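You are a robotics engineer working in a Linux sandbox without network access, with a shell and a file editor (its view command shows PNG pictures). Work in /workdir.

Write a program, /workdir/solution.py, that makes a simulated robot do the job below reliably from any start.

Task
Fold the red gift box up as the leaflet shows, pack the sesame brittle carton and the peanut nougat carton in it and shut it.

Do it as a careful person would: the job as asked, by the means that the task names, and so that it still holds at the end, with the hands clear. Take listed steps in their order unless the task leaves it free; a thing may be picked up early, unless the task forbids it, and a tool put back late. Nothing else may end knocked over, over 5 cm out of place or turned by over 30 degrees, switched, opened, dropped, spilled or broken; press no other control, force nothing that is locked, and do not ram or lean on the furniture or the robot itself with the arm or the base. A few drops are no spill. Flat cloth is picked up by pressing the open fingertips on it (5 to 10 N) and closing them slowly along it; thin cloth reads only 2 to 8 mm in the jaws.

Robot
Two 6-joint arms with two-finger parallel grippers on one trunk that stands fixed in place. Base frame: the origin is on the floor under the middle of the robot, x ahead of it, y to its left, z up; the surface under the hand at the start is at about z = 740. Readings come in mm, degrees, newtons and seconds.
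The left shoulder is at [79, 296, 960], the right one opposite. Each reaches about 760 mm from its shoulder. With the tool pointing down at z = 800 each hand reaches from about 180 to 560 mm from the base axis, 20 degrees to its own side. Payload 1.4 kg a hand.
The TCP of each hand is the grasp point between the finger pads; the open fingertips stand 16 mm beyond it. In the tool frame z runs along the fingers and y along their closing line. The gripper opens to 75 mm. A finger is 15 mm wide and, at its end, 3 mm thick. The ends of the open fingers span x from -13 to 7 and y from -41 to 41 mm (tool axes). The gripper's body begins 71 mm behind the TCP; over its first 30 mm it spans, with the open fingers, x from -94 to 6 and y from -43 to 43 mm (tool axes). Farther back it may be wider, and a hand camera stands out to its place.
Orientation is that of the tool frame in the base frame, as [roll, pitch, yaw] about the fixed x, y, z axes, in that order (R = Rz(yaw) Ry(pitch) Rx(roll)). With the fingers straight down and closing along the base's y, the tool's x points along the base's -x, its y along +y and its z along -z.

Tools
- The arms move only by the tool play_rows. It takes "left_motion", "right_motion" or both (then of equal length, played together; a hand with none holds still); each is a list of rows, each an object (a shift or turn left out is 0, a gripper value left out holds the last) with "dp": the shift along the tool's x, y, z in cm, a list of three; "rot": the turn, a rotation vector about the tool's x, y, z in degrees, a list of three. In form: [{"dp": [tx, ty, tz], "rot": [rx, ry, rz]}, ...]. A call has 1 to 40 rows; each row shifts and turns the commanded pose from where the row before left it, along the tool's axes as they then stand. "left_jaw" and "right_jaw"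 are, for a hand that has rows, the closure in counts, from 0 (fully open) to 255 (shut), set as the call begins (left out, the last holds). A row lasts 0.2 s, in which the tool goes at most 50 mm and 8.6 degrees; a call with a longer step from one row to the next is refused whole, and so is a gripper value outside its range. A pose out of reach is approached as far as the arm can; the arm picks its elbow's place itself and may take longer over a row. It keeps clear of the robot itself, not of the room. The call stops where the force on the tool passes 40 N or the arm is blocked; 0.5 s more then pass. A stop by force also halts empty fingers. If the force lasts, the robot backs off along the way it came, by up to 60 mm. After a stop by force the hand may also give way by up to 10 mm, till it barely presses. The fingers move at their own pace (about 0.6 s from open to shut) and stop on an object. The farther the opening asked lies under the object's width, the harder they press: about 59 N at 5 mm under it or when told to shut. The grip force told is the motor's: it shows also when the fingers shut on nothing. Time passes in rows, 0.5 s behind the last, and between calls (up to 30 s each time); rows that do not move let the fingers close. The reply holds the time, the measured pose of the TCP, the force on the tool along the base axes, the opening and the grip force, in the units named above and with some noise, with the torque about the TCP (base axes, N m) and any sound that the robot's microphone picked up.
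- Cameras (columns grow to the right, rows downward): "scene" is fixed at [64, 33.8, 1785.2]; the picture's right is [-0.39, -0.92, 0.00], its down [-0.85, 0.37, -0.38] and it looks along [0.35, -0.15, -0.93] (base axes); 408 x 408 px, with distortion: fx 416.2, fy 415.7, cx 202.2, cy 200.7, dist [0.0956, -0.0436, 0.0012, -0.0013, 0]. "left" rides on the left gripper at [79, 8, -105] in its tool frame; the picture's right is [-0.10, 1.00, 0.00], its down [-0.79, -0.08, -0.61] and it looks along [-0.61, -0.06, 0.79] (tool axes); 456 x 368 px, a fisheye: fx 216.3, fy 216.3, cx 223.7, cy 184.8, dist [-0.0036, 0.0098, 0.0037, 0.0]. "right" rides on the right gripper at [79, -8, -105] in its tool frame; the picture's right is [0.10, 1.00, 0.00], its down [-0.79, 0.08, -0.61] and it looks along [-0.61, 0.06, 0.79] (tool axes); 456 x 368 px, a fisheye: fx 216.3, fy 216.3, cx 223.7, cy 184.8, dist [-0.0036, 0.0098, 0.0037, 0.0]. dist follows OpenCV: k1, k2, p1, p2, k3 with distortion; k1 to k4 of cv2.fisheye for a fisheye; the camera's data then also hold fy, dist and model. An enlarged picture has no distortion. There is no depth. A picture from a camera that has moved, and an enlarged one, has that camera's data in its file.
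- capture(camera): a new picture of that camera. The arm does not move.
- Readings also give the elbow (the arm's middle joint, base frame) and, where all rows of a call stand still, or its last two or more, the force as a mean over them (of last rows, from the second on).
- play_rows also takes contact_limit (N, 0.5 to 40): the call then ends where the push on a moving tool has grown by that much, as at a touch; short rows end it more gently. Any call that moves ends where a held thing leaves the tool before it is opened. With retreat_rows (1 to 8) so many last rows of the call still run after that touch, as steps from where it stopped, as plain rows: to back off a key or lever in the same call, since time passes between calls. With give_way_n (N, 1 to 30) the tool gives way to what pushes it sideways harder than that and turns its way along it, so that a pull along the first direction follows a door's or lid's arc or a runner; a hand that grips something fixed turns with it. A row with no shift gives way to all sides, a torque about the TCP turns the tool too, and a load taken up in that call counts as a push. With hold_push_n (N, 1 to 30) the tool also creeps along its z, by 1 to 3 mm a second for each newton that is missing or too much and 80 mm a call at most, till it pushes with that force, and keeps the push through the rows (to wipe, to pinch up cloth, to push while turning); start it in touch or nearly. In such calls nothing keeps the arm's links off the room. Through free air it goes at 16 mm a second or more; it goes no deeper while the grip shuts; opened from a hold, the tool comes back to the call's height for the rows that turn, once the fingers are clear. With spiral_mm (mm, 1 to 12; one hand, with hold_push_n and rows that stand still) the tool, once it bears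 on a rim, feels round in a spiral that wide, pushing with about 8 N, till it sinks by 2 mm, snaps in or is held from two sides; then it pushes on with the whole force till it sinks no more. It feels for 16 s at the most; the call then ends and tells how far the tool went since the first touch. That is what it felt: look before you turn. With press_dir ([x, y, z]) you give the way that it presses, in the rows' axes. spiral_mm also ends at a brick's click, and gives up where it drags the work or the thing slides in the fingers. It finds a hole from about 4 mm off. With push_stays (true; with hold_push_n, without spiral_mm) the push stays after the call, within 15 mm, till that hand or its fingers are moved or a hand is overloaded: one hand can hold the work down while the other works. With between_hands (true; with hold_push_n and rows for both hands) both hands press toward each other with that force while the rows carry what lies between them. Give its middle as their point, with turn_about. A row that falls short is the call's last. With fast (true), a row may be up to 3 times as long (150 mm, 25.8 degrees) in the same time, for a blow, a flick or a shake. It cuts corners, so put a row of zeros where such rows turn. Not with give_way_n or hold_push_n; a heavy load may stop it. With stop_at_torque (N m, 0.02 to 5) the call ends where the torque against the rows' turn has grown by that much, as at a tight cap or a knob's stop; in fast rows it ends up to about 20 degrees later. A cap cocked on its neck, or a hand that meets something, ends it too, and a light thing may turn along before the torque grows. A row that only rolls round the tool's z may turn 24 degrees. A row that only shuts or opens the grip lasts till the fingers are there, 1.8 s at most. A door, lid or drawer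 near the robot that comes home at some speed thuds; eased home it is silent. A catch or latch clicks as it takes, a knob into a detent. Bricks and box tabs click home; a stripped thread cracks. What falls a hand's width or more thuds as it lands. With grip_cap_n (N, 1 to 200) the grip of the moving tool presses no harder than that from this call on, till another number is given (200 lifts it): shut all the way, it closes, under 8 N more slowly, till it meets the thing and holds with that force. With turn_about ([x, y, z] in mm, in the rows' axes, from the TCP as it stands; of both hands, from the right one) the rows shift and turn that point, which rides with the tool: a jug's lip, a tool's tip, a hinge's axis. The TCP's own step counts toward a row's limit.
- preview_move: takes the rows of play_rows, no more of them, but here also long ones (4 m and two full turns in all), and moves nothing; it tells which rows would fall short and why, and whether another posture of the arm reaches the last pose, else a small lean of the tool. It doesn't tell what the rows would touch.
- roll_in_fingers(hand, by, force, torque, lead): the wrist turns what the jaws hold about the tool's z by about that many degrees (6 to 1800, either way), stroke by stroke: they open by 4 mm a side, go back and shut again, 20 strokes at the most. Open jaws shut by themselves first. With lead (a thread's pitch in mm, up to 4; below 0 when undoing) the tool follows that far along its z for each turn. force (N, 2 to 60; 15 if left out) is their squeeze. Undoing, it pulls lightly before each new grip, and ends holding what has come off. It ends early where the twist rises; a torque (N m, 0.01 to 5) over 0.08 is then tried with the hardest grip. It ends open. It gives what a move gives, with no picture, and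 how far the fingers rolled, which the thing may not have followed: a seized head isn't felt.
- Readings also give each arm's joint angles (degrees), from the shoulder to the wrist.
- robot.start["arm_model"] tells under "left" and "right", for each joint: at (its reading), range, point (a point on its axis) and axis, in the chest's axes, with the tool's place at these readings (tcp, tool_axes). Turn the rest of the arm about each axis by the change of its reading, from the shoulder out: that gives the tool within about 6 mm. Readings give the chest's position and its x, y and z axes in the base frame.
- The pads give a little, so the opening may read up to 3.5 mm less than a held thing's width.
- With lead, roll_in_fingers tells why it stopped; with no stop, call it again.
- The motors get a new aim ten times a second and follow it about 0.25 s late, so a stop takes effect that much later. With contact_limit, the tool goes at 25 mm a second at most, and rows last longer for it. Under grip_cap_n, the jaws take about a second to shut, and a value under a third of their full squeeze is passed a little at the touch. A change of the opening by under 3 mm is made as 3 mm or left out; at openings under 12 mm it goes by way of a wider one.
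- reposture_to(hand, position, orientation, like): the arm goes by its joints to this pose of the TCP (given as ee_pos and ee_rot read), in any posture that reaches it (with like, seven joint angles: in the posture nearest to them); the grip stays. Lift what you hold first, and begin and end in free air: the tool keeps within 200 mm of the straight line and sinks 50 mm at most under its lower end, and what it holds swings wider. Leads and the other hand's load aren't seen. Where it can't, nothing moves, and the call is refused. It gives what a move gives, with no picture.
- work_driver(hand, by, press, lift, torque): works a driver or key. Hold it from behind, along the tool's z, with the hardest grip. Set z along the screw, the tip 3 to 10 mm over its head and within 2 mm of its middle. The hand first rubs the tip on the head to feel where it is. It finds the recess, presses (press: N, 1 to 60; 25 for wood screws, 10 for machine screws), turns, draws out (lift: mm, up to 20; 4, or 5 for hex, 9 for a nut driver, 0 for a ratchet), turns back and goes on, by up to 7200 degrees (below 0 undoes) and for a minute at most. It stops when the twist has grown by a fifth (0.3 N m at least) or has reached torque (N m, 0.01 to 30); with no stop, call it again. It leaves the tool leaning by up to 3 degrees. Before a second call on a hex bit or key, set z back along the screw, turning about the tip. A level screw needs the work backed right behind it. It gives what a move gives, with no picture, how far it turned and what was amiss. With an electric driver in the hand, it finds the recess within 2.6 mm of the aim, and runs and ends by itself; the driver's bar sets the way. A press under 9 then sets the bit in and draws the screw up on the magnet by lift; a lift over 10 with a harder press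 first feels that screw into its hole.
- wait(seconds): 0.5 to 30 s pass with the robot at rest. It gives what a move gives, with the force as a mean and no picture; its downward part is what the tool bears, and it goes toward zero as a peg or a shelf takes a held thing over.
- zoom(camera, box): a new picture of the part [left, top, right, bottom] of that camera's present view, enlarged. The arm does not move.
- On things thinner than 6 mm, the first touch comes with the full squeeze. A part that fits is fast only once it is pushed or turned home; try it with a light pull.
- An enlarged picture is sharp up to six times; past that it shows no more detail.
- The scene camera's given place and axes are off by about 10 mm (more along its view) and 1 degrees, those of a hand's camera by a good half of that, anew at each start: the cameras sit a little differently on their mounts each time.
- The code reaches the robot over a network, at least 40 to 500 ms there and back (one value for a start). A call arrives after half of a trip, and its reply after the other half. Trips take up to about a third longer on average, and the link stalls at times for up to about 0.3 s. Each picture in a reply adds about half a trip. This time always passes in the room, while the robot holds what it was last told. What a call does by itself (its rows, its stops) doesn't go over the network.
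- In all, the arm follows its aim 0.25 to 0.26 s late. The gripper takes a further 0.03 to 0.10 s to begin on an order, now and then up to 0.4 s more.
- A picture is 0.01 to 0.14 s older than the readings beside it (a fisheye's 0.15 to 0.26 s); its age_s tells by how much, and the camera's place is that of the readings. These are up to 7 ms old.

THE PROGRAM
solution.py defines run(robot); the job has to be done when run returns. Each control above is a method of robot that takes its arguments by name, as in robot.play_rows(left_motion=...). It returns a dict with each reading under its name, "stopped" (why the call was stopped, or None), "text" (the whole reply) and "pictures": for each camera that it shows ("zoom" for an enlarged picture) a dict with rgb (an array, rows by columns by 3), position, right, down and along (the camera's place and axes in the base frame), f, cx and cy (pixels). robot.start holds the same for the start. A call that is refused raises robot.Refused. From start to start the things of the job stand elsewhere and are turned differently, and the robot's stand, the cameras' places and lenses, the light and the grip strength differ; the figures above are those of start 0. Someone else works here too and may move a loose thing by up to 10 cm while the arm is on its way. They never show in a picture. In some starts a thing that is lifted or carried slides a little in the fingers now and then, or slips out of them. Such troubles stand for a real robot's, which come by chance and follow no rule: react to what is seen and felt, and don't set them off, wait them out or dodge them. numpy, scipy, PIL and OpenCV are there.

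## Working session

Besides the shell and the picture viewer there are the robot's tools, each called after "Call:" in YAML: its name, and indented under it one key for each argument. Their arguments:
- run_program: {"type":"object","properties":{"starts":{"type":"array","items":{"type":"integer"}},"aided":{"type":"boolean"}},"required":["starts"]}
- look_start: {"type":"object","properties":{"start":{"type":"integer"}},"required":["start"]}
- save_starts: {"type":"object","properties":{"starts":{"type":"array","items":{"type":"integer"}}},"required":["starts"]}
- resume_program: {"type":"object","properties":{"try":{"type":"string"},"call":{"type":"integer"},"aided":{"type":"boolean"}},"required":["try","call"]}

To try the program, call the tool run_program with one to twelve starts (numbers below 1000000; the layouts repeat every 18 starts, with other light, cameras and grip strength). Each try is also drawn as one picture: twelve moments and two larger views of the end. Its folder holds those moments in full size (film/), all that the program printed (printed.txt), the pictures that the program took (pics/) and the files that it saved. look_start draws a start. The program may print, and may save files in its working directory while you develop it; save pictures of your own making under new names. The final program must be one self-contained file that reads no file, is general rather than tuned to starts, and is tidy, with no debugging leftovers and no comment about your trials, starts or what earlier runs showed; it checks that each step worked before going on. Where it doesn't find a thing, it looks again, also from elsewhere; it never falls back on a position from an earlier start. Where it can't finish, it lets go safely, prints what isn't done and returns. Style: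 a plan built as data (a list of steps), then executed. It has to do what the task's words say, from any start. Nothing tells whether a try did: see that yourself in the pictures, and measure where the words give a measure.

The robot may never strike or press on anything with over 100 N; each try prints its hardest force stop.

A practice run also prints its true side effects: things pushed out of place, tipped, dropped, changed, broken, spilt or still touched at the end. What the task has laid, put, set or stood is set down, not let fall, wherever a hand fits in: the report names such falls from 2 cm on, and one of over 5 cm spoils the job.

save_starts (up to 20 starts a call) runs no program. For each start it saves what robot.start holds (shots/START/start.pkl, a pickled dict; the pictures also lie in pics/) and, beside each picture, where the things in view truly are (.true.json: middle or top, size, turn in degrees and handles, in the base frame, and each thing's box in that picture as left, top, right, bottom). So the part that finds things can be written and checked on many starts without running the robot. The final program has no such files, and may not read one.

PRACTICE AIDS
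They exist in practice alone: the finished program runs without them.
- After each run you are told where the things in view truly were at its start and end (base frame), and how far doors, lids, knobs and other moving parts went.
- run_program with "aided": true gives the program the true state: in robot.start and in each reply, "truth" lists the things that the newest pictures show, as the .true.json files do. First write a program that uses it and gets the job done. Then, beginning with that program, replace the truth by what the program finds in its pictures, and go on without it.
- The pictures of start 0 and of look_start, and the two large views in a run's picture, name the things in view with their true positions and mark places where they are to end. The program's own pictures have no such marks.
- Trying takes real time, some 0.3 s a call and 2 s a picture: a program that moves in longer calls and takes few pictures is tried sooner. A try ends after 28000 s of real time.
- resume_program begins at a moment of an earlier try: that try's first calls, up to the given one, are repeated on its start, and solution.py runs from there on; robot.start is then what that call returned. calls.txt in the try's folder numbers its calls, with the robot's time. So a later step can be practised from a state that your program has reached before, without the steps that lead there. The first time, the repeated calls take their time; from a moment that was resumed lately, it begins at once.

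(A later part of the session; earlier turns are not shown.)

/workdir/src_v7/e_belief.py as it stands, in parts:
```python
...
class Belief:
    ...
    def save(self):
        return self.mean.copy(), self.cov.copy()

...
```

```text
truly, parts that move: red gift box right front ear turns from 90 (shut) to 0 (open) degrees: -0 at the start, -8.3 to 160.3 on the way, 89.5 at the end; red gift box right inner wall turns from 90 (shut) to 0 (open) degrees: 0 at the start, 0 to 110.8 on the way, 91.2 at the end; red gift box tuck flap turns from 90 (shut) to 0 (open) degrees: -0 at the start, -0 to 135.7 on the way, 88.7 at the end; red gift box right wall top turns from 90 (shut) to 0 (open) degrees: 0 at the start, -0.2 to 103.6 on the way, 88.1 at the end; red gift box right lid wing turns from 90 (shut) to 0 (open) degrees: 0 at the start, 0 to 108.8 on the way, 89 at the end; red gift box lid turns from 90 (shut) to 0 (open) degrees: -0 at the start, -59.1 to 90.9 on the way, 90.9 at the end; red gift box back wall turns from 90 (shut) to 0 (open) degrees: -0 at the start, -0.2 to 92.1 on the way, 91.3 at the end; red gift box right back ear turns from 90 (shut) to 0 (open) degrees: 0 at the start, -44.6 to 166.4 on the way, 89.5 at the end
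The box is folded, packed and shut.

start 5015: the program ran to its end; ended at 1344 s after 621 calls; force stops 0; side effects: none; picture: runs/089_start5015/film.png
truly, at the start (base frame, mm): red gift box middle [559.0, -168.0, 741.0], turned 150.0 degrees; sesame brittle carton middle [372.0, 223.0, 749.0], turned 133.0 degrees; red gift box inside top [557.0, -172.0, 742.0], turned 150.0 degrees; peanut nougat carton middle [377.0, -1.0, 749.0], turned 29.0 degrees; red gift box right lid wing middle [396.0, -264.0, 741.0], turned to 0.0 degrees (shut 90.0, open 0.0); red gift box right back ear middle [433.0, -188.0, 741.0], turned to 0.0 degrees (shut 90.0, open 0.0); red gift box right inner wall middle [413.0, -82.0, 741.0], turned to 0.0 degrees (shut 90.0, open 0.0); red gift box right wall top middle [440.0, -98.0, 741.0], turned to 0.0 degrees (shut 90.0, open 0.0); red gift box right outer wall middle [467.0, -114.0, 741.0], turned to -0.0 degrees (shut 90.0, open 0.0); red gift box lid middle [476.0, -310.0, 741.0], turned to -0.0 degrees (shut 90.0, open 0.0); purple lead middle [422.0, 450.0, 742.0]; red gift box back wall middle [517.0, -239.0, 741.0], turned to -0.0 degrees (shut 90.0, open 0.0); red gift box tuck flap middle [437.0, -377.0, 741.0], turned to -0.0 degrees (shut 90.0, open 0.0); green lead middle [422.0, 340.0, 742.0]; red gift box right front ear middle [515.0, -48.0, 741.0], turned to -0.0 degrees (shut 90.0, open 0.0); red gift box left lid wing middle [554.0, -357.0, 741.0], turned to 0.0 degrees (shut 90.0, open 0.0)
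truly, at the end (base frame, mm): red gift box middle [352.0, -5.0, 741.0], turned -93.0 degrees; red gift box right wall top middle [348.0, -81.0, 799.0], turned to 88.1 degrees (shut 90.0, open 0.0); red gift box left wall top middle [355.0, 71.0, 799.0], turned to 88.0 degrees (shut 90.0, open 0.0); red gift box right outer wall middle [348.0, -84.0, 770.0], turned to 89.5 degrees (shut 90.0, open 0.0); red gift box right front ear middle [318.0, -80.0, 769.0], turned to 89.5 degrees (shut 90.0, open 0.0); red gift box right inner wall middle [348.0, -79.0, 771.0], turned to 91.2 degrees (shut 90.0, open 0.0); red gift box left outer wall middle [356.0, 73.0, 770.0], turned to 89.5 degrees (shut 90.0, open 0.0); red gift box left inner wall middle [355.0, 68.0, 771.0], turned to 91.3 degrees (shut 90.0, open 0.0); red gift box right back ear middle [378.0, -83.0, 768.0], turned to 89.5 degrees (shut 90.0, open 0.0); red gift box lid middle [352.0, -5.0, 798.0], turned to 89.8 degrees (shut 90.0, open 0.0); red gift box front wall middle [298.0, -3.0, 770.0], turned to 89.1 degrees (shut 90.0, open 0.0); red gift box back wall middle [405.0, -8.0, 770.0], turned to 91.3 degrees (shut 90.0, open 0.0); green lead middle [422.0, 340.0, 742.0]; green round plug middle [542.0, 318.0, 746.0], turned -90.0 degrees; green flat plug middle [541.0, 362.0, 745.0], turned -90.0 degrees; purple lead middle [422.0, 450.0, 742.0]
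truly, parts that move: red gift box right lid wing turns from 90 (shut) to 0 (open) degrees: 0 at the start, 0 to 106.2 on the way, 88.9 at the end; red gift box right back ear turns from 90 (shut) to 0 (open) degrees: 0 at the start, -53.6 to 167 on the way, 89.5 at the end; red gift box right inner wall turns from 90 (shut) to 0 (open) degrees: 0 at the start, 0 to 109.4 on the way, 91.2 at the end; red gift box right wall top turns from 90 (shut) to 0 (open) degrees: 0 at the start, -0.3 to 103 on the way, 88.1 at the end; red gift box right outer wall turns from 90 (shut) to 0 (open) degrees: -0 at the start, -2.6 to 90.5 on the way, 89.5 at the end; red gift box lid turns from 90 (shut) to 0 (open) degrees: -0 at the start, -58.2 to 89.8 on the way, 89.8 at the end; red gift box back wall turns from 90 (shut) to 0 (open) degrees: -0 at the start, -0.2 to 91.7 on the way, 91.3 at the end; red gift box tuck flap turns from 90 (shut) to 0 (open) degrees: -0 at the start, -0 to 139 on the way, 89.8 at the end
The box is folded, packed and shut.
```

```bash
cd /workdir; ls runs/089_start5005; cat runs/089_start5005/printed.txt; wc -l runs/089_start5005/calls.txt; ls runs/089_start5005/pics | wc -l
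```

```text
calls.txt
film
film.png
pics
printed.txt
solution.py
pack the peanut nougat carton: Setback('a move fell short (stopped in row 2 (left hand): the arm was blocked; the commanded pose is now the measured one)')
fold the wings: Setback('the right fingers missed the card')
The box is folded, packed and shut.
660 runs/089_start5005/calls.txt
306
```

```bash
cd /workdir; cat src/i_bench.py
```

```text
# ---------------------------------------------------------------- looking, carrying and shifting

HELD = TIP - [0, 0, 2]      # the point of the tool that is in the middle of a carton
LEANS = (14, 26, 2, 36, -10, -22)       # with which a carton may be taken; only those above 0 fit into the box
CARRY_HEIGHT = 38
MIDDLE = vec(350, 0, -90)   # a frame between the hands


def other(hand):
    return HANDS[hand == 'left']


class Bench:
    """The table with the box and the cartons on it, as the hands see and shift them."""

    def __init__(self, robot):
        self.rig = Rig(robot)
        self.belief, self.go = self.rig.belief, self.rig.go
        self.table = None
        self.cartons = {}           # name: pose and size, of those that have been found
        self.packed = set()         # cartons that have been seen to lie in the box
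        self.carried = None         # the hand that holds a carton and where it took it
        self.unfinished = Counter()     # how often a hand, with a lean, has not got a carton up
        self.shots = []             # those of the last look
        self.loose = []             # creases that the step under way may have left at any angle
        self.moved = 0.0            # how far the box was from where the last look expected it
        self.belief.mean[Belief.BOX] = MIDDLE

    def angle(self, fold):
        return self.belief.angle(fold)

    def stand(self):
        """A frame at the box, as far as both hands can comfortably follow it."""
        x, y, yaw = self.belief.pose
        return vec(np.clip(x, 280, 420), np.clip(y, -70, 50), np.clip(wrap(yaw + 90), -12, 12) - 90)

    def make_way(self, hand, *places):
        """Takes the other hand well away from one that is to work at these places."""
        side = 1 if hand == 'right' else -1
        beyond = np.clip(max(side * place[1] for place in places), 0, 120)
        self.go({other(hand): [ASIDE]}, MIDDLE + vec(0, side * beyond, 0), jaws={other(hand): 75})

    # ------------------------------------------------------------ looking

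    def views(self, poses):
        """A shot from each of these poses with each hand."""
        shots = []
        for pose in poses:
            self.watch(pose=pose)
            for hand in HANDS:
                shots.append(self.rig.shot(hand))
                self.rig.learn_fingers(shots[-1])
        return shots

    def survey(self):
        """Finds the flat blank, maps the table and finds the cartons."""
        shots = self.views(SURVEY)
        self.belief.put_in_room(shots)
        self.belief.mean[Belief.BOX] = seek_box(shots, self.belief.shape, (400, -70), 160, range(0, 360, 15))
        self.belief.loosen(15)
        if np.median([self.belief.fit(shot) for shot in shots]) < 0.6:
            raise Setback('the blank was not found')
        shots += self.learn_arms() + self.views([OUTWARD])
        self.belief.put_in_room(shots)
        self.table = Table(shots)
        for name in CARTONS:
            self.find_carton(name, shots)
            self.table.make_free(*self.cartons[name])

    def learn_arms(self):
        """Shows the flat blank to each hand from several sides, which tells how its arm truly stands."""
        shots, frame = [], self.stand()
        for hand in HANDS:
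            self.make_way(hand, frame)
            for pose in CLOSE_VIEWS:
                if self.rig.ease(hand, [in_room(hand, pose, frame)], 75) > 0:
                    self.go({hand: [pose]}, frame, rest=1)
                    shots += self.look([hand], drift=0.2)
                    self.rig.learn_fingers(shots[-1])
        self.watch()
        return shots

    def watch(self, hands=HANDS, pose=WATCH):
        self.go({hand: [pose] for hand in hands}, self.stand(), jaws=dict.fromkeys(hands, 75), rest=2, roughly=True)
        for hand in hands:
            self.rig.start_afresh(hand)

    def look(self, hands=HANDS, drift=2.0, expect=None):
        """Learns how the box stands from new pictures; expect has the likely angles of creases just bent.

        If the box is not about where and as it should be, it is sought.
        """
        belief = self.belief
        for fold, angle in (expect or {}).items():
            if belief.free[FOLDS.index(fold)]:
                belief.assume(fold, angle, 10)
        shots = self.shots = [self.rig.shot(hand) for hand in hands]
        before, expected = belief.pose, belief.save()
        share = match_box(belief, shots, drift)
        if share < 0.8:
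            first = belief.save()
            belief.restore(expected)
            belief.put_in_room(shots)
            belief.mean[Belief.BOX] = seek_box(shots, belief.shape, before, 110, before[2] + np.arange(-45, 46, 15))
            self.doubt_creases()
            second = match_box(belief, shots, 10)
            if max(share, second) < 0.6:
                belief.restore(expected)
                raise Setback('the box does not look as it should')
            if second < share + 0.04:
                belief.restore(first)
        self.moved = np.abs(belief.pose - before).max()
        return shots

    def doubt_creases(self):
        for fold in self.loose:
            if self.belief.free[FOLDS.index(fold)]:
                self.belief.assume(fold, self.angle(fold), 25)

    def check_unmoved(self, hand):
        """A last look before the hand touches the box."""
        self.look([hand], drift=4)
        if self.moved > 20:
            raise Setback('the box has moved')

    def find_box(self):
        """Looks at the box anew, trusting little of what was believed, and from elsewhere if need be."""
        for pose in (WATCH, OTHER_WATCH, *SURVEY):
            self.watch(pose=pose)
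            self.doubt_creases()
            try:
                return self.look(drift=10)
            except Setback:
                continue
        raise Setback('the box was not found')

    def panels(self, height):
        """The outlines, in the room, of those panels of the box that rise above this height."""
        return [points for points in placed(self.belief.shape.rings(), self.belief.pose) if points[:, 2].max() > TABLE + height]

    def seek(self, name, shots):
        self.belief.put_in_room(shots)
        return seek_carton(shots, name, self.table, self.panels(25))

    def find_carton(self, name, shots=()):
        """Finds a carton in these shots, or else in new ones from above."""
        self.cartons.pop(name, None)
        for poses in ((), SURVEY, (OUTWARD, OTHER_WATCH)):
            found = self.seek(name, self.views(poses) if poses else shots)
            if found:
                self.cartons[name] = found
                x, y, _ = self.belief.to_box(vec(found[0][:2], TABLE))
                if abs(x) < 35 and abs(y) < 60 and self.angle('left inner') > 80:
                    self.packed.add(name)
                return
        raise Setback(f'the {name} carton was not found')

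    def check_cartons(self):
        """Seeks each loose carton that is lost or that the last look showed somewhere else."""
        seen = {name: self.seek(name, self.shots) for name in self.cartons.keys() - self.packed}
        for name in sorted(set(CARTONS) - self.packed):
            if name not in seen or seen[name] and np.linalg.norm((seen[name][0] - self.cartons[name][0])[:2]) > 35:
                self.find_carton(name)

    # ------------------------------------------------------------ letting go

    def withdraw(self):
        """Sets down what is carried and takes the hands off the card: last the one that has been holding it still."""
        rig = self.rig
        if self.carried:
            (hand, taken), self.carried = self.carried, None
            self.attempt(rig.jaws, {hand: 0}, grip_cap_n=20)
            if rig.opening(hand) > 10:
                self.attempt(rig.move, {hand: [shifted(taken, z=90), shifted(taken, z=12)]})
                self.attempt(rig.move, {hand: [taken]}, speed=20)
        for hand in sorted(HANDS, key=lambda hand: hand not in rig.working):
            here, opening = rig.present(hand), rig.opening(hand)
            if here[2] < TABLE + 145:
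                jaws = {hand: np.clip(opening + 10, 38, 75) if opening > 0.5 else 0}
                self.attempt(rig.move, {hand: [backed_off(here, 0)]}, jaws=jaws, rest=3, grip_cap_n=200)
                self.attempt(rig.move, {hand: [backed_off(here, 50)]}, speed=50)
                self.attempt(rig.move, {hand: [shifted(rig.present(hand), z=max(0, TABLE + 160 - rig.present(hand)[2]))]})

    @staticmethod
    def attempt(move, *arguments, **options):
        """Makes a move that may well fall short."""
        try:
            move(*arguments, roughly=True, **options)
        except Setback as setback:
            print('while letting go:', setback)

    # ------------------------------------------------------------ the cartons

    def grasp(self, hand, pose, height, lean):
        """The waypoint, in the room, of a hand that has a carton by its long sides, leaning toward its camera.

        Far from its shoulder the hand also leans a little across the carton.
        """
        easiest = self.rig.natural(hand, pose) + (-10 if hand == 'left' else 10)
        heading = easiest + wrap(pose[2] - easiest, 180)
        along, across = turn(UP, heading)[:2, :2].T
        home = self.rig.arms[hand].points[0][:2] - pose[:2]
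        side_lean = np.interp(np.linalg.norm(home), [450, 510], [0, 9]) * (unit(home) @ across)
        return aim(vec(pose[:2], TABLE + height), heading, lean * along + side_lean * across, point=HELD)

    def stretch(self, hand, places):
        """How far these places are from a hand's shoulder; inf for those well over on the other hand's side."""
        distance = np.linalg.norm(places[..., :2] - self.rig.arms[hand].points[0][:2], axis=-1)
        return np.where(places[..., 1] * (1 if hand == 'right' else -1) < 110, distance, np.inf)

    def ease_at(self, pose, hand, lean):
        """The ease with which a hand takes or leaves a carton at this pose."""
        if self.stretch(hand, pose) > 620:
            return -50
        return self.rig.ease(hand, [self.grasp(hand, pose, height, lean) for height in (9, 50, 110)], 62)

    def ways_to_take(self, pose, hands=HANDS, leans=LEANS, least=0):
        """Each hand and lean with which a carton at this pose can be taken, the easiest first."""
        ease = {way: self.ease_at(pose, *way) for way in product(hands, leans)}
        return sorted((way for way in ease if ease[way] > least), key=lambda way: (self.unfinished[way], -min(ease[way], 8)))

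    def ways_to_pack(self, pose, least=0):
        return self.ways_to_take(pose, ['left' if pose[1] > 0 else 'right'], [lean for lean in LEANS if lean > 0], least)

    def take(self, name, hand, lean, goal):
        """Comes down on a carton that is to go to a goal, looking as it goes, and lifts it; returns its size as it lay."""
        rig, height = self.rig, 110
        self.unfinished[hand, lean] += 1
        self.make_way(hand, self.cartons[name][0], goal)
        self.go({hand: [BESIDE_BOX]}, MIDDLE)
        for _ in range(5):
            before = self.cartons.pop(name)[0]
            rig.move({hand: [self.grasp(hand, before, height, lean)]}, jaws={hand: 62}, rest=2, grip_cap_n=20)
            found = self.seek(name, [rig.shot(hand)])
            if not found:
                raise Setback(f'the {name} carton is not where it was')
            pose, size = self.cartons[name] = found
            near = np.linalg.norm(pose[:2] - before[:2]) < 12 and abs(wrap(pose[2] - before[2], 180)) < 10
            if near and height < 110:
                break
            height = 50 if near else 110
        else:
            raise Setback(f'the {name} carton does not lie still')
        taken = self.grasp(hand, pose, 9, lean)
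        rig.move({hand: [shifted(taken, z=28)]})
        rig.move({hand: [taken]}, speed=40, rest=1)
        del self.cartons[name]
        rig.jaws({hand: 0}, grip_cap_n=20)
        if not size[1] - 6 < rig.opening(hand) < size[1] + 3:
            raise Setback(f'the fingers missed the {name} carton')
        self.carried = hand, taken
        self.carry(name, size, [shifted(taken, z=CARRY_HEIGHT - 9)])
        self.unfinished[hand, lean] -= 1
        return size

    def carry(self, name, size, path, **options):
        hand = self.carried[0]
        self.rig.move({hand: path}, **options)
        if self.rig.opening(hand) < size[1] - 6:
            raise Setback(f'the {name} carton has slipped out')

    def set_down(self, name, size, down, away):
        """Lowers the carried carton to a waypoint, lets go, leaves by a path and sees where it lies."""
        hand = self.carried[0]
        self.carry(name, size, [shifted(down, z=8)], speed=60)
        self.carry(name, size, [pushing(down, (0, 0, 0.5))], speed=20, rest=1)
        self.carried = None
        self.rig.move({hand: [down]}, jaws={hand: size[1] + 8}, rest=3)
        self.rig.move({hand: away}, speed=80, rest=1)
        self.rig.jaws({hand: 75})
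        self.find_carton(name, [self.rig.shot(hand)])

    def parking(self, name, start, taken):
        """A hand, its lean and a free place off the taken cells for a carton that lies at start, or None."""
        table = self.table
        things = 1 - table.free | table.layer([points for key, (pose, size) in self.cartons.items() if key != name
                                               for points in placed(cuboid(size), pose)])
        raised = table.clearance(table.layer(self.panels(25)))
        cells = np.argwhere(table.free)
        places = table.CORNER + table.CELL * cells[(cells % 2 == 0).all(1)]
        poses = np.vstack([np.c_[places, np.full(len(places), yaw)] for yaw in (0, 30, 60, 90, 120, 150)])
        outline = np.array([(x, y) for x in np.linspace(-56, 56, 9) for y in (-20, 0, 20)])
        along = np.c_[cos(poses[:, 2]), sin(poses[:, 2])]
        points = poses[:, None, :2] + outline[:, :1] * along[:, None] + outline[:, 1:] * along[:, None, ::-1] * [-1, 1]
        from_things = (table.read(table.clearance(things), points) - 8 - 14 * (np.abs(outline[:, 0]) < 30)).min(1)
        from_box = table.read(table.clearance(taken), points).min(1) - 8
        gaps = table.read(raised, np.linspace(start[:2], poses[:, :2], 12))
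        ways = self.ways_to_take(start) or self.ways_to_take(start, least=-8)
        if not ways:
            raise Setback(f'the {name} carton is out of reach')
        stretch = np.min([self.stretch(hand, poses) for hand in {hand for hand, _ in ways}], 0)
        fit = (np.minimum(from_things, from_box) >= 0) & (gaps.min(0) > np.minimum(gaps[0] - 4, 65)) & (stretch < 580)
        merit = np.minimum(from_things, 20) / 2 + np.minimum(from_box, 24) / 2 - np.maximum(stretch - 480, 0) / 8
        merit -= np.linalg.norm(poses[:, :2] - start[:2], axis=1) / 50
        for _ in range(150):
            if not fit.any():
                break
            pose = poses[np.argmax(np.where(fit, merit, -np.inf))]
            way = next((way for way in ways if self.ease_at(pose, *way) > 3), None)
            if way and self.ways_to_pack(pose, 3):
                return *way, pose
            fit &= (np.abs(poses - pose) > 20).any(1)
        return None

    def moves_off(self, name, taken):
        """The moves that get a carton off these cells: one, or two by way of the middle, which both hands reach."""
        start = self.cartons[name][0]
        direct = self.parking(name, start, taken)
        if direct:
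            return [direct]
        halfway = self.parking(name, start, self.table.layer(self.panels(5)) | self.table.aside)
        onward = halfway and self.parking(name, halfway[2], taken)
        return [halfway, onward] if onward else []

    def clear(self, needed, wanted):
        """Puts the cartons off the cells that are needed now and, where there is room, off those wanted later."""
        self.check_cartons()
        for name in sorted(self.cartons.keys() - self.packed, key=lambda name: -abs(self.cartons[name][0][1])):
            pose, size = self.cartons[name]
            under = self.table.layer(placed(cuboid(size), pose))
            must_go = (under & needed).any() or not self.ways_to_pack(pose)
            moves = self.moves_off(name, needed | wanted) if must_go or (under & wanted).any() else []
            if must_go and not moves:
                moves = self.moves_off(name, needed)
                if not moves:
                    raise Setback(f'there is no room for the {name} carton')
            for move in moves:
                self.park(name, *move)

    def park(self, name, hand, lean, pose):
        size, down = self.take(name, hand, lean, pose), self.grasp(hand, pose, 9, lean)
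        self.carry(name, size, [shifted(down, z=CARRY_HEIGHT - 9)])
        self.set_down(name, size, down, [shifted(down, z=100)])
        self.go({hand: [BESIDE_BOX]}, MIDDLE)
        self.watch()
        self.look(drift=4)

    # ------------------------------------------------------------ the box's place

    def work_pose(self, place):
        """The box's pose at a place, as far as the table has room."""
        outline = np.vstack(placed(place.shape.rings(), vec(0, 0, place.yaw)))
        farthest = self.table.back - outline[:, 0].max() - 12
        return vec(max(self.table.front + place.inset, min(place.x, farthest)), 0, place.yaw)

    def work_room(self, place, pose):
        """The cells that the box and the hands need at a place, with the box at this pose."""
        hands = [np.array([(x0, y0, 0), (x1, y0, 0), (x1, y1, 0), (x0, y1, 0)]) for x0, x1, y0, y1 in place.hand_room]
        return self.table.layer(placed(place.shape.rings() + hands, pose))

    def route(self, goal):
        """Poses by which the box gets to a goal: to its depth and square first, then sideways."""
        pose = self.belief.pose
        swing = wrap(goal[2] - pose[2])
        strokes = int(np.ceil(abs(swing) / 45)) * (abs(swing) > 12)
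        turns = [vec(goal[0], pose[1], pose[2] + swing * k / strokes) for k in range(1, strokes + 1)]
        return [pose] + turns + [vec(goal[:2], pose[2] + swing)]

    def arrange(self, places):
        """Brings the box to the first of these places and clears the room for it, and for the others if it can."""
        place, goal = places[0], self.work_pose(places[0])
        wanted = np.any([self.work_room(later, self.work_pose(later)) for later in places], 0)
        for _ in range(9):
            if (np.abs(wrap(self.belief.pose - goal)) < place.slack * vec(1, 1.5, 1 / 3)).all():
                return self.clear(self.work_room(place, self.belief.pose), wanted)
            route, rings = self.route(goal), self.belief.shape.rings()
            poses = [pose for a, b in zip(route, route[1:]) for pose in np.linspace(a, b, 12)]
            swept = self.table.layer([points for pose in poses for points in placed(rings, pose)])
            self.clear(cv2.dilate(swept, np.ones((3, 3))), wanted)
            if np.abs(self.belief.pose - route[0]).max() < 10:
                flat = self.angle('left outer') + self.angle('right outer') < 15
                (self.drag if flat else self.shove if self.angle('lid') > 12 else self.pull)(route[1])
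                self.belief.mean[Belief.BOX] = route[1]
                self.watch()
                self.look(drift=10)
        raise Setback('the box did not come to its place')

    def drag_track(self, hand, goal, ahead, lean_out):
        """The waypoints of a hand that slides the blank to a pose; it touches so far ahead and leans so much more away."""
        start, side = self.belief.pose, 1 if hand == 'left' else -1
        swing = goal[2] - start[2]
        if self.angle('back') > 15:
            spot = turn(UP, start[2]) @ vec(-178 * side, -15, 0)
        elif max(self.angle('front'), self.angle('right wing')) > 4:
            spot = turn(UP, start[2] + np.clip(wrap(-90 - swing / 2 - start[2]), -22, 22)) @ vec(-100 * side, 0, 0)
        else:
            spot = turn(UP, -swing / 2) @ vec(ahead, 92 * side, 0)
        track = []
        for t in np.linspace(0, 1, int(abs(swing) / 8) + 3):
            at = vec((start + t * (goal - start))[:2], TABLE + 0.6) + turn(UP, swing * t) @ spot
            stretch = np.linalg.norm((at - self.rig.arms[hand].points[0])[:2])
            heading, lean = 180 - 80 * side, (lean_out - np.interp(stretch, [400, 660], [0, 30]), 28 * side)
            track.append(aim(at, heading, lean, point=lowest(heading, lean)))
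        return track

    def drag(self, goal, press=3.5):
        """Slides the blank to a pose under the fingertips of both hands."""
        def ease(hand, track):
            return min(4, rig.ease(hand, [track[0], shifted(track[0], z=45), shifted(track[0], z=100), track[-1]], 75))

        rig, touch, slide = self.rig, {}, {}
        for hand in HANDS:
            tracks = [self.drag_track(hand, goal, *way) for way in ((0, 0), (25, 0), (45, 0), (45, 12), (-25, -5), (-45, -10))]
            touch[hand] = max(tracks, key=partial(ease, hand))
            ways = np.diff(touch[hand], axis=0)[:, :3]
            ways /= np.maximum(np.linalg.norm(ways, axis=1, keepdims=True), 3)
            slide[hand] = [pushing(w, 0.55 * (press + 1) * way - press * UP) for w, way in zip(touch[hand][1:], ways)]
        rig.move({hand: [shifted(touch[hand][0], z=100), shifted(touch[hand][0], z=45)] for hand in HANDS}, rest=2,
                 jaws=dict.fromkeys(HANDS, 0), grip_cap_n=200)
        self.look(drift=4)
        if self.moved > 12:
            raise Setback('the box has moved')
        rig.move({hand: [shifted(touch[hand][0], z=9)] for hand in HANDS}, speed=80)
        rig.move({hand: [touch[hand][0], pushing(touch[hand][0], -press * UP)] for hand in HANDS}, speed=20)
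        rig.move({hand: slide[hand] + [pushing(touch[hand][-1], -press * UP)] for hand in HANDS}, speed=50)
        rig.move({hand: [shifted(touch[hand][-1], z=z) for z in (10, 100)] for hand in HANDS})

    def pinch(self, poses, eased=None, **options):
        """Shuts the fingers of each hand at its waypoint and feels that they have card between them.

        Their first touch comes with the full squeeze; then it is eased to this force, if one is given.
        """
        self.go({hand: [pose] for hand, pose in poses.items()}, jaws=dict.fromkeys(poses, 0), rest=5, grip_cap_n=200, **options)
        for hand in poses:
            if not 0.5 < self.rig.opening(hand) < 5:
                raise Setback(f'the {hand} fingers missed the card')
        if eased:
            self.rig.jaws(dict.fromkeys(poses, 0), grip_cap_n=eased)

    def pinch_front_wall(self, hand):
        """Takes the front wall between the fingers, which also sets it upright."""
        y = -53.5 - 40 * cos(self.angle('front'))
        self.go({hand: [wall_pinch(y, 100)]}, jaws={hand: 40})
        self.go({hand: [wall_pinch(y)]}, speed=80)
        self.pinch({hand: wall_pinch()}, speed=25)

    def free_front_wall(self, hand):
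        self.go({hand: [wall_pinch()]}, jaws={hand: 40}, rest=2)
        self.go({hand: [wall_pinch(z=105)]})
        self.watch([hand])

    def pull(self, goal):
        """Moves the half-folded box to a pose by its front wall."""
        hand = 'right' if self.belief.pose[1] < 40 else 'left'
        self.pinch_front_wall(hand)
        self.go({hand: [pushing(wall_pinch(z=39), 0.3 * UP)]}, goal, speed=40)
        self.belief.mean[Belief.BOX] = goal
        self.free_front_wall(hand)

    def shove(self, goal):
        """Moves the box to a pose between both hands, for its lid hangs over the front wall."""
        over = shifted(side_hold(40), z=70)
        self.go(dict.fromkeys(HANDS, [over, side_hold(20)]), jaws=dict.fromkeys(HANDS, 60))
        self.go(dict.fromkeys(HANDS, [side_hold(), side_hold(0, 4)]), speed=30)
        self.go(dict.fromkeys(HANDS, [side_hold(0, 4)]), goal, speed=40)
        self.go(dict.fromkeys(HANDS, [side_hold(20), over]), goal)
```

```bash
cd /workdir; grep -n "def pack" -A70 src/j_job.py; grep -n "def fold_wings" -A50 src/j_job.py
```

```text
245:    def pack(self, name):
246-        """Lays a carton in the box: the first along the back wall, the second before it."""
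247-        if name in self.packed:
248-            return
249-        y, tilt = (-23, 8) if self.packed else (26, -17)
250-        ways = self.ways_to_pack(self.cartons[name][0])
251-        if not ways:
252-            raise Setback(f'the {name} carton lies where it cannot be packed from')
253-        hand, lean = ways[0]
254-        size = self.take(name, hand, lean, self.belief.pose)
255-
256-        def over(x, y, z, tilt=0.0):
257-            waypoint = aim_axes((x, y, z), turn((1, 0, 0), -tilt) @ tool(0, lean, 0), point=HELD)
258-            return in_room(hand, waypoint, self.belief.pose)
259-
260-        lay = self.carried[1]
261-        out, behind, _ = self.belief.to_box(lay[:3])
262-        path = [over(215, behind - 40, CARRY_HEIGHT)] * int(abs(out) < 200 and behind > 80) + [over(215, -10, 45)]
263-        self.carry(name, size, [vec(waypoint[:3], lay[3:]) for waypoint in path] + [over(205, -25, 92)], rest=1)
264-        self.check_unmoved(other(hand))
265-        self.carry(name, size, [over(0, 0, 92), over(0, 0.8 * y, 72, tilt), over(0, y, 45, tilt)], speed=90)
266-        self.set_down(name, size, over(0, y, CARD + 1 + 9 * cos(tilt) + 20 * abs(sin(tilt)), tilt),
267-                      [over(0, 0.8 * y, 45, tilt), over(0, 0.4 * y, 70, tilt / 2), over(0, -5, 105)])
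268-
269-    def fold_wings(self):
270-        """Each hand bends its wing past square, in turn, while the other steadies the lid."""
271-        def both(right, left, **options):
272-            self.go({'right': right, 'left': left}, **options)
273-
274-        def at(wing, lid=-12):
275-            return wing_pinch(lid, wing, 1)
276-
277-        taken = {hand: wing_pinch(self.angle('lid'), self.angle(hand + ' wing')) for hand in HANDS}
278-        self.go({hand: [backed_off(pose, 50), pose] for hand, pose in taken.items()}, jaws=dict.fromkeys(HANDS, 30), speed=80, rest=1)
279-        self.pinch(taken)
280-        both([at(25, -20), at(45)], [at(25, -20), at(45)], speed=70)
281-        both([at(45)], [at(wing) for wing in (65, 85, 108)], speed=70, rest=25)
282-        both([at(wing) for wing in (45, 45, 65, 85, 108)], [at(80), at(55)], speed=70, rest=25)
283-        both([at(80, -3), at(55, -3)], [at(55, -3)], speed=70)
284-        last = wing_pinch(-3, 55)
285-        both([last], [last], jaws=dict.fromkeys(HANDS, 30), rest=3)
286-        both([backed_off(last, 50)], [backed_off(last, 50)])
287-        return {'left wing': 55, 'right wing': 55, 'lid': -17}
288-
289-    def fold_tuck(self):
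290-        """The left hand holds the box while the right one leans the lid back and bends the tuck well past square."""
291-        self.pinch_front_wall('left')
292-        self.look(['right'], drift=4)
293-        taken = tuck_pinch(self.angle('lid'), self.angle('tuck'))
294-        self.go({'right': [shifted(taken, 80, -30, 0), shifted(taken, x=42), taken]}, jaws={'right': 30}, speed=100, rest=1)
295-        self.pinch({'right': taken})
296-        self.go({'right': [tuck_pinch(*key) for key in ((-10, 30), (-18, 60, 1), (-30, 90, 2), (-43, 112, 2), (-58, 130, 3))
297-                           if key[1] > self.angle('tuck')]}, speed=60)
298-        self.rig.call('wait', seconds=25)
299-        last = tuck_pinch(-2, 68)
300-        self.go({'right': [tuck_pinch(-28, 92), last]}, speed=60)
301-        self.go({'right': [last]}, jaws={'right': 30}, rest=3)
302-        self.go({'right': [shifted(last, x=45), shifted(last, 110, -30, 0)]})
303-        self.free_front_wall('left')
304-        return {'tuck': 70, 'lid': -17, 'right wing': 50}
305-
306-    def enter_wings(self):
307-        """Both hands press the wings in and lower the lid till the wings are between the side walls."""
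308-        def both(path, **options):
309-            self.go(dict.fromkeys(HANDS, path), **options)
310-
311-        lid = min(self.angle('lid'), 20)
312-        both([lid_corner(lid, 75, 8, 25), lid_corner(lid, 42, 8), lid_corner(lid, 30, 4)], jaws=dict.fromkeys(HANDS, 50), speed=80, rest=1)
313-        path = [lid_corner(lid + 3, 18, 1, force=(-0.3, -0.5, -0.5))]
314-        path += [lid_corner(angle, out, force=(-0.7, -0.5, -0.5)) for angle, out in ((lid + 8, 8), (0, 0), (15, 0), (30, 0)) if angle > lid + 4]
315-        both(path + [lid_corner(angle, up=4, force=(-0.6, -0.6, -1)) for angle in (45, 58)], speed=50, rest=1)
269:    def fold_wings(self):
270-        """Each hand bends its wing past square, in turn, while the other steadies the lid."""
271-        def both(right, left, **options):
272-            self.go({'right': right, 'left': left}, **options)
273-
274-        def at(wing, lid=-12):
275-            return wing_pinch(lid, wing, 1)
276-
277-        taken = {hand: wing_pinch(self.angle('lid'), self.angle(hand + ' wing')) for hand in HANDS}
278-        self.go({hand: [backed_off(pose, 50), pose] for hand, pose in taken.items()}, jaws=dict.fromkeys(HANDS, 30), speed=80, rest=1)
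279-        self.pinch(taken)
280-        both([at(25, -20), at(45)], [at(25, -20), at(45)], speed=70)
281-        both([at(45)], [at(wing) for wing in (65, 85, 108)], speed=70, rest=25)
282-        both([at(wing) for wing in (45, 45, 65, 85, 108)], [at(80), at(55)], speed=70, rest=25)
283-        both([at(80, -3), at(55, -3)], [at(55, -3)], speed=70)
284-        last = wing_pinch(-3, 55)
285-        both([last], [last], jaws=dict.fromkeys(HANDS, 30), rest=3)
286-        both([backed_off(last, 50)], [backed_off(last, 50)])
287-        return {'left wing': 55, 'right wing': 55, 'lid': -17}
288-
289-    def fold_tuck(self):
290-        """The left hand holds the box while the right one leans the lid back and bends the tuck well past square."""
291-        self.pinch_front_wall('left')
292-        self.look(['right'], drift=4)
293-        taken = tuck_pinch(self.angle('lid'), self.angle('tuck'))
294-        self.go({'right': [shifted(taken, 80, -30, 0), shifted(taken, x=42), taken]}, jaws={'right': 30}, speed=100, rest=1)
295-        self.pinch({'right': taken})
296-        self.go({'right': [tuck_pinch(*key) for key in ((-10, 30), (-18, 60, 1), (-30, 90, 2), (-43, 112, 2), (-58, 130, 3))
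297-                           if key[1] > self.angle('tuck')]}, speed=60)
298-        self.rig.call('wait', seconds=25)
299-        last = tuck_pinch(-2, 68)
300-        self.go({'right': [tuck_pinch(-28, 92), last]}, speed=60)
301-        self.go({'right': [last]}, jaws={'right': 30}, rest=3)
302-        self.go({'right': [shifted(last, x=45), shifted(last, 110, -30, 0)]})
303-        self.free_front_wall('left')
304-        return {'tuck': 70, 'lid': -17, 'right wing': 50}
305-
306-    def enter_wings(self):
307-        """Both hands press the wings in and lower the lid till the wings are between the side walls."""
308-        def both(path, **options):
309-            self.go(dict.fromkeys(HANDS, path), **options)
310-
311-        lid = min(self.angle('lid'), 20)
312-        both([lid_corner(lid, 75, 8, 25), lid_corner(lid, 42, 8), lid_corner(lid, 30, 4)], jaws=dict.fromkeys(HANDS, 50), speed=80, rest=1)
313-        path = [lid_corner(lid + 3, 18, 1, force=(-0.3, -0.5, -0.5))]
314-        path += [lid_corner(angle, out, force=(-0.7, -0.5, -0.5)) for angle, out in ((lid + 8, 8), (0, 0), (15, 0), (30, 0)) if angle > lid + 4]
315-        both(path + [lid_corner(angle, up=4, force=(-0.6, -0.6, -1)) for angle in (45, 58)], speed=50, rest=1)
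316-        both([lid_corner(58, 12, up=4, force=(0, 0, -0.7))], speed=40, rest=20)
317-        both([lid_corner(58, 12, 10, 4), lid_corner(58, 20, 25, 4), lid_corner(58, 100, 25, 4)], speed=50)
318-        return {'lid': 35, 'left wing': 87, 'right wing': 87, 'tuck': self.angle('tuck')}
319-
```

```bash
cd /workdir; cut -c1-220 runs/089_start5005/calls.txt | sed -n 430,560p
```

```text
430 846.3 s play_rows
431 848.2 s play_rows
432 848.5 s capture
433 853.1 s play_rows
434 855.3 s play_rows
435 857.1 s play_rows
436 859.8 s play_rows
437 861.8 s play_rows
438 863.2 s play_rows
439 868.0 s play_rows
440 868.9 s reposture_to
441 869.1 s capture
442 873.8 s play_rows
443 877.2 s play_rows
444 878.3 s play_rows
445 879.6 s play_rows
446 880.8 s play_rows
447 882.0 s play_rows
448 883.2 s play_rows
449 884.9 s play_rows
450 886.8 s play_rows
451 888.4 s play_rows
452 890.7 s play_rows
453 892.7 s play_rows
454 895.0 s play_rows
455 897.0 s play_rows
456 898.5 s play_rows
457 899.8 s play_rows
458 901.2 s play_rows
459 903.3 s play_rows
460 904.3 s reposture_to
461 908.7 s play_rows
462 909.6 s reposture_to
463 910.6 s reposture_to
464 910.8 s capture
465 911.1 s capture
466 913.7 s play_rows
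467 915.3 s play_rows
468 917.7 s play_rows
469 917.9 s capture
470 922.6 s play_rows
471 926.0 s play_rows
472 927.2 s play_rows
473 928.3 s play_rows
474 929.5 s play_rows
475 930.7 s play_rows
476 931.9 s play_rows
477 933.6 s play_rows
478 935.5 s play_rows
479 937.0 s play_rows
480 939.4 s play_rows
481 941.3 s play_rows
482 943.7 s play_rows
483 945.6 s play_rows
484 947.2 s play_rows
485 948.5 s play_rows
486 949.9 s play_rows
487 952.0 s play_rows
488 953.0 s reposture_to
489 957.4 s play_rows
490 958.4 s reposture_to
491 959.4 s reposture_to
492 959.7 s capture
493 960.0 s capture
494 963.9 s play_rows
495 967.1 s play_rows
496 970.5 s play_rows
497 970.7 s capture
498 972.7 s play_rows
499 972.9 s capture
500 974.0 s play_rows
501 975.8 s play_rows
502 978.7 s play_rows
503 979.9 s play_rows
504 986.7 s play_rows
505 986.9 s capture
506 991.9 s play_rows
507 993.0 s play_rows
508 994.5 s play_rows
509 996.0 s play_rows
510 998.4 s play_rows
511 1000.3 s play_rows
512 1000.5 s capture
513 1004.3 s play_rows
514 1005.2 s reposture_to
515 1006.1 s reposture_to
516 1006.4 s capture
517 1006.7 s capture
518 1010.1 s play_rows
519 1011.7 s play_rows
520 1013.6 s play_rows
521 1015.0 s play_rows
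522 1016.3 s play_rows
523 1017.7 s play_rows
524 1020.0 s play_rows
525 1020.9 s reposture_to
526 1022.3 s play_rows
527 1023.2 s reposture_to
528 1024.2 s reposture_to
529 1024.4 s capture
530 1024.8 s capture
531 1029.1 s play_rows
532 1032.2 s play_rows
533 1035.2 s play_rows
534 1035.4 s capture
535 1037.3 s play_rows
536 1037.5 s capture
537 1038.7 s play_rows
538 1040.4 s play_rows
539 1043.3 s play_rows
540 1044.5 s play_rows
541 1049.5 s play_rows
542 1049.7 s capture
543 1054.4 s play_rows
544 1055.6 s play_rows
545 1057.2 s play_rows
546 1058.2 s play_rows
547 1059.8 s play_rows
548 1061.5 s play_rows
549 1063.1 s play_rows
550 1066.7 s play_rows
551 1067.6 s reposture_to
552 1068.5 s reposture_to
553 1068.7 s capture
554 1069.0 s capture
555 1074.3 s play_rows
556 1075.2 s reposture_to
557 1076.2 s reposture_to
558 1076.4 s capture
559 1076.7 s capture
560 1079.4 s play_rows
```

View /workdir/runs/089_start5005/film.png

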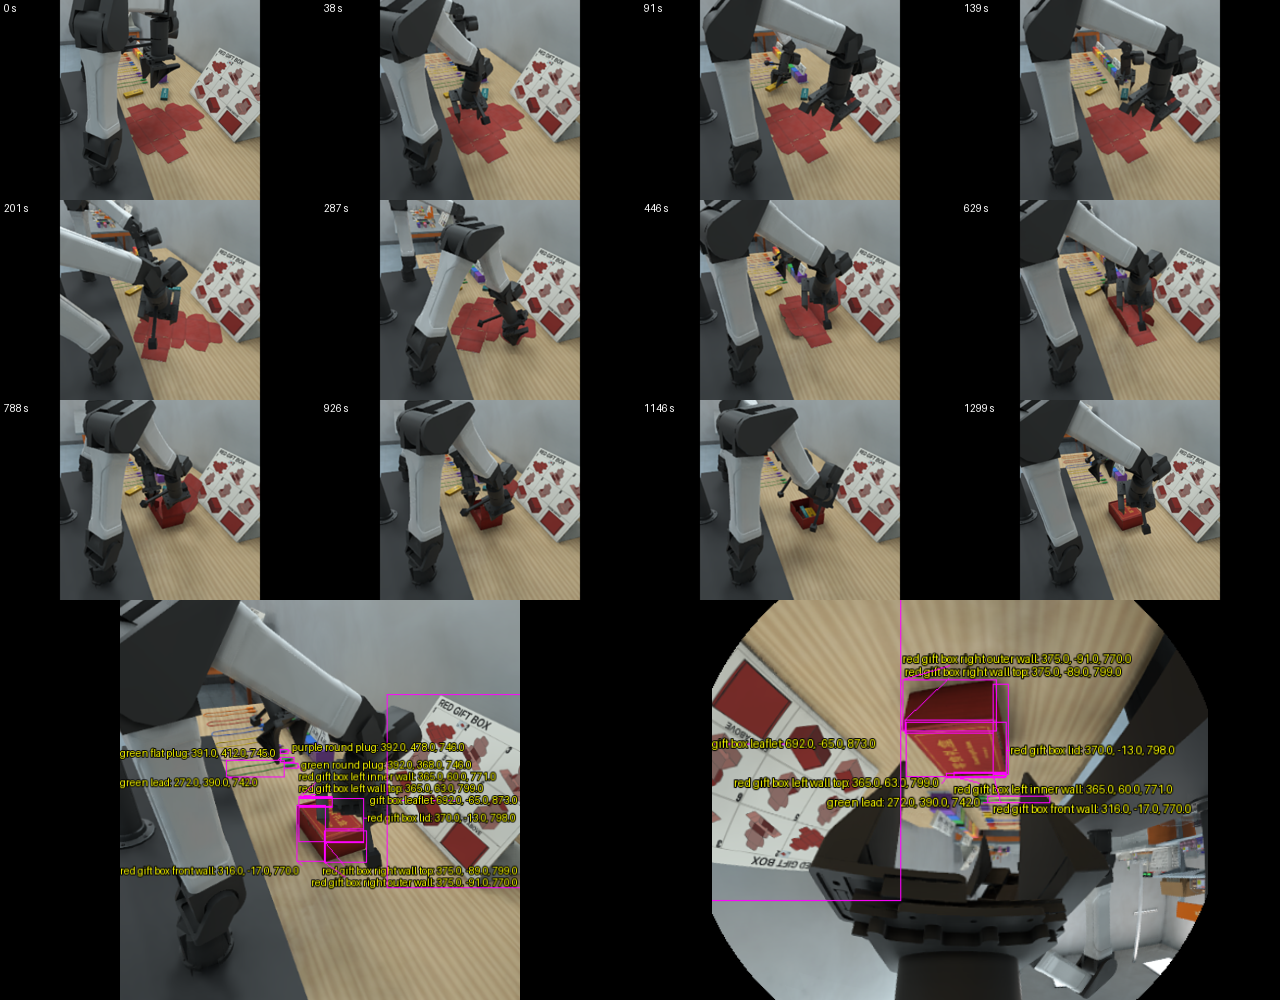

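```bash
cd /workdir; ls runs/089_start5005/pics | grep png | tail -50 | tr '\n' ' '; head -5 runs/089_start5005/calls.txt
```

```text
424_left.png 425_right.png 428_left.png 440_left.png 441_right.png 445_right.png 459_left.png 460_right.png 464_left.png 478_left.png 479_right.png 483_left.png 492_left.png 516_left.png 517_right.png 521_right.png 545_left.png 546_right.png 550_left.png 552_left.png 559_right.png 566_left.png 570_left.png 571_right.png 583_left.png 584_right.png 589_left.png 591_left.png 597_right.png 608_left.png 609_right.png 613_left.png 614_right.png 618_left.png 619_right.png 624_left.png 625_right.png 637_left.png 638_right.png 650_left.png 651_right.png 666_left.png 667_right.png 671_right.png 687_left.png 688_right.png 696_left.png 697_right.png 718_left.png 719_right.png 1 2.2 s play_rows
2 3.2 s reposture_to
3 4.1 s reposture_to
4 4.4 s capture
5 4.7 s zoom
```

```bash
cd /workdir; python3 - <<'E'
from PIL import Image, ImageDraw
d='runs/089_start5005/pics/'
names='545_left 546_right 550_left 552_left 559_right 566_left 570_left 571_right 583_left 584_right 589_left 591_left 597_right 608_left 609_right 613_left 614_right 618_left 619_right 624_left'.split()
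W,H=456,368
for k in range(0,20,12):
    sub=names[k:k+12]
    im=Image.new('RGB',(W*4,H*((len(sub)+3)//4)))
    for i,n in enumerate(sub):
        p=Image.open(d+n+'.png'); ImageDraw.Draw(p).text((5,5),n,fill=(255,255,0))
        im.paste(p,((i%4)*W,(i//4)*H))
    im.save(f'/tmp/s5005_{k}.png')
E
```

```text
(no output)
```

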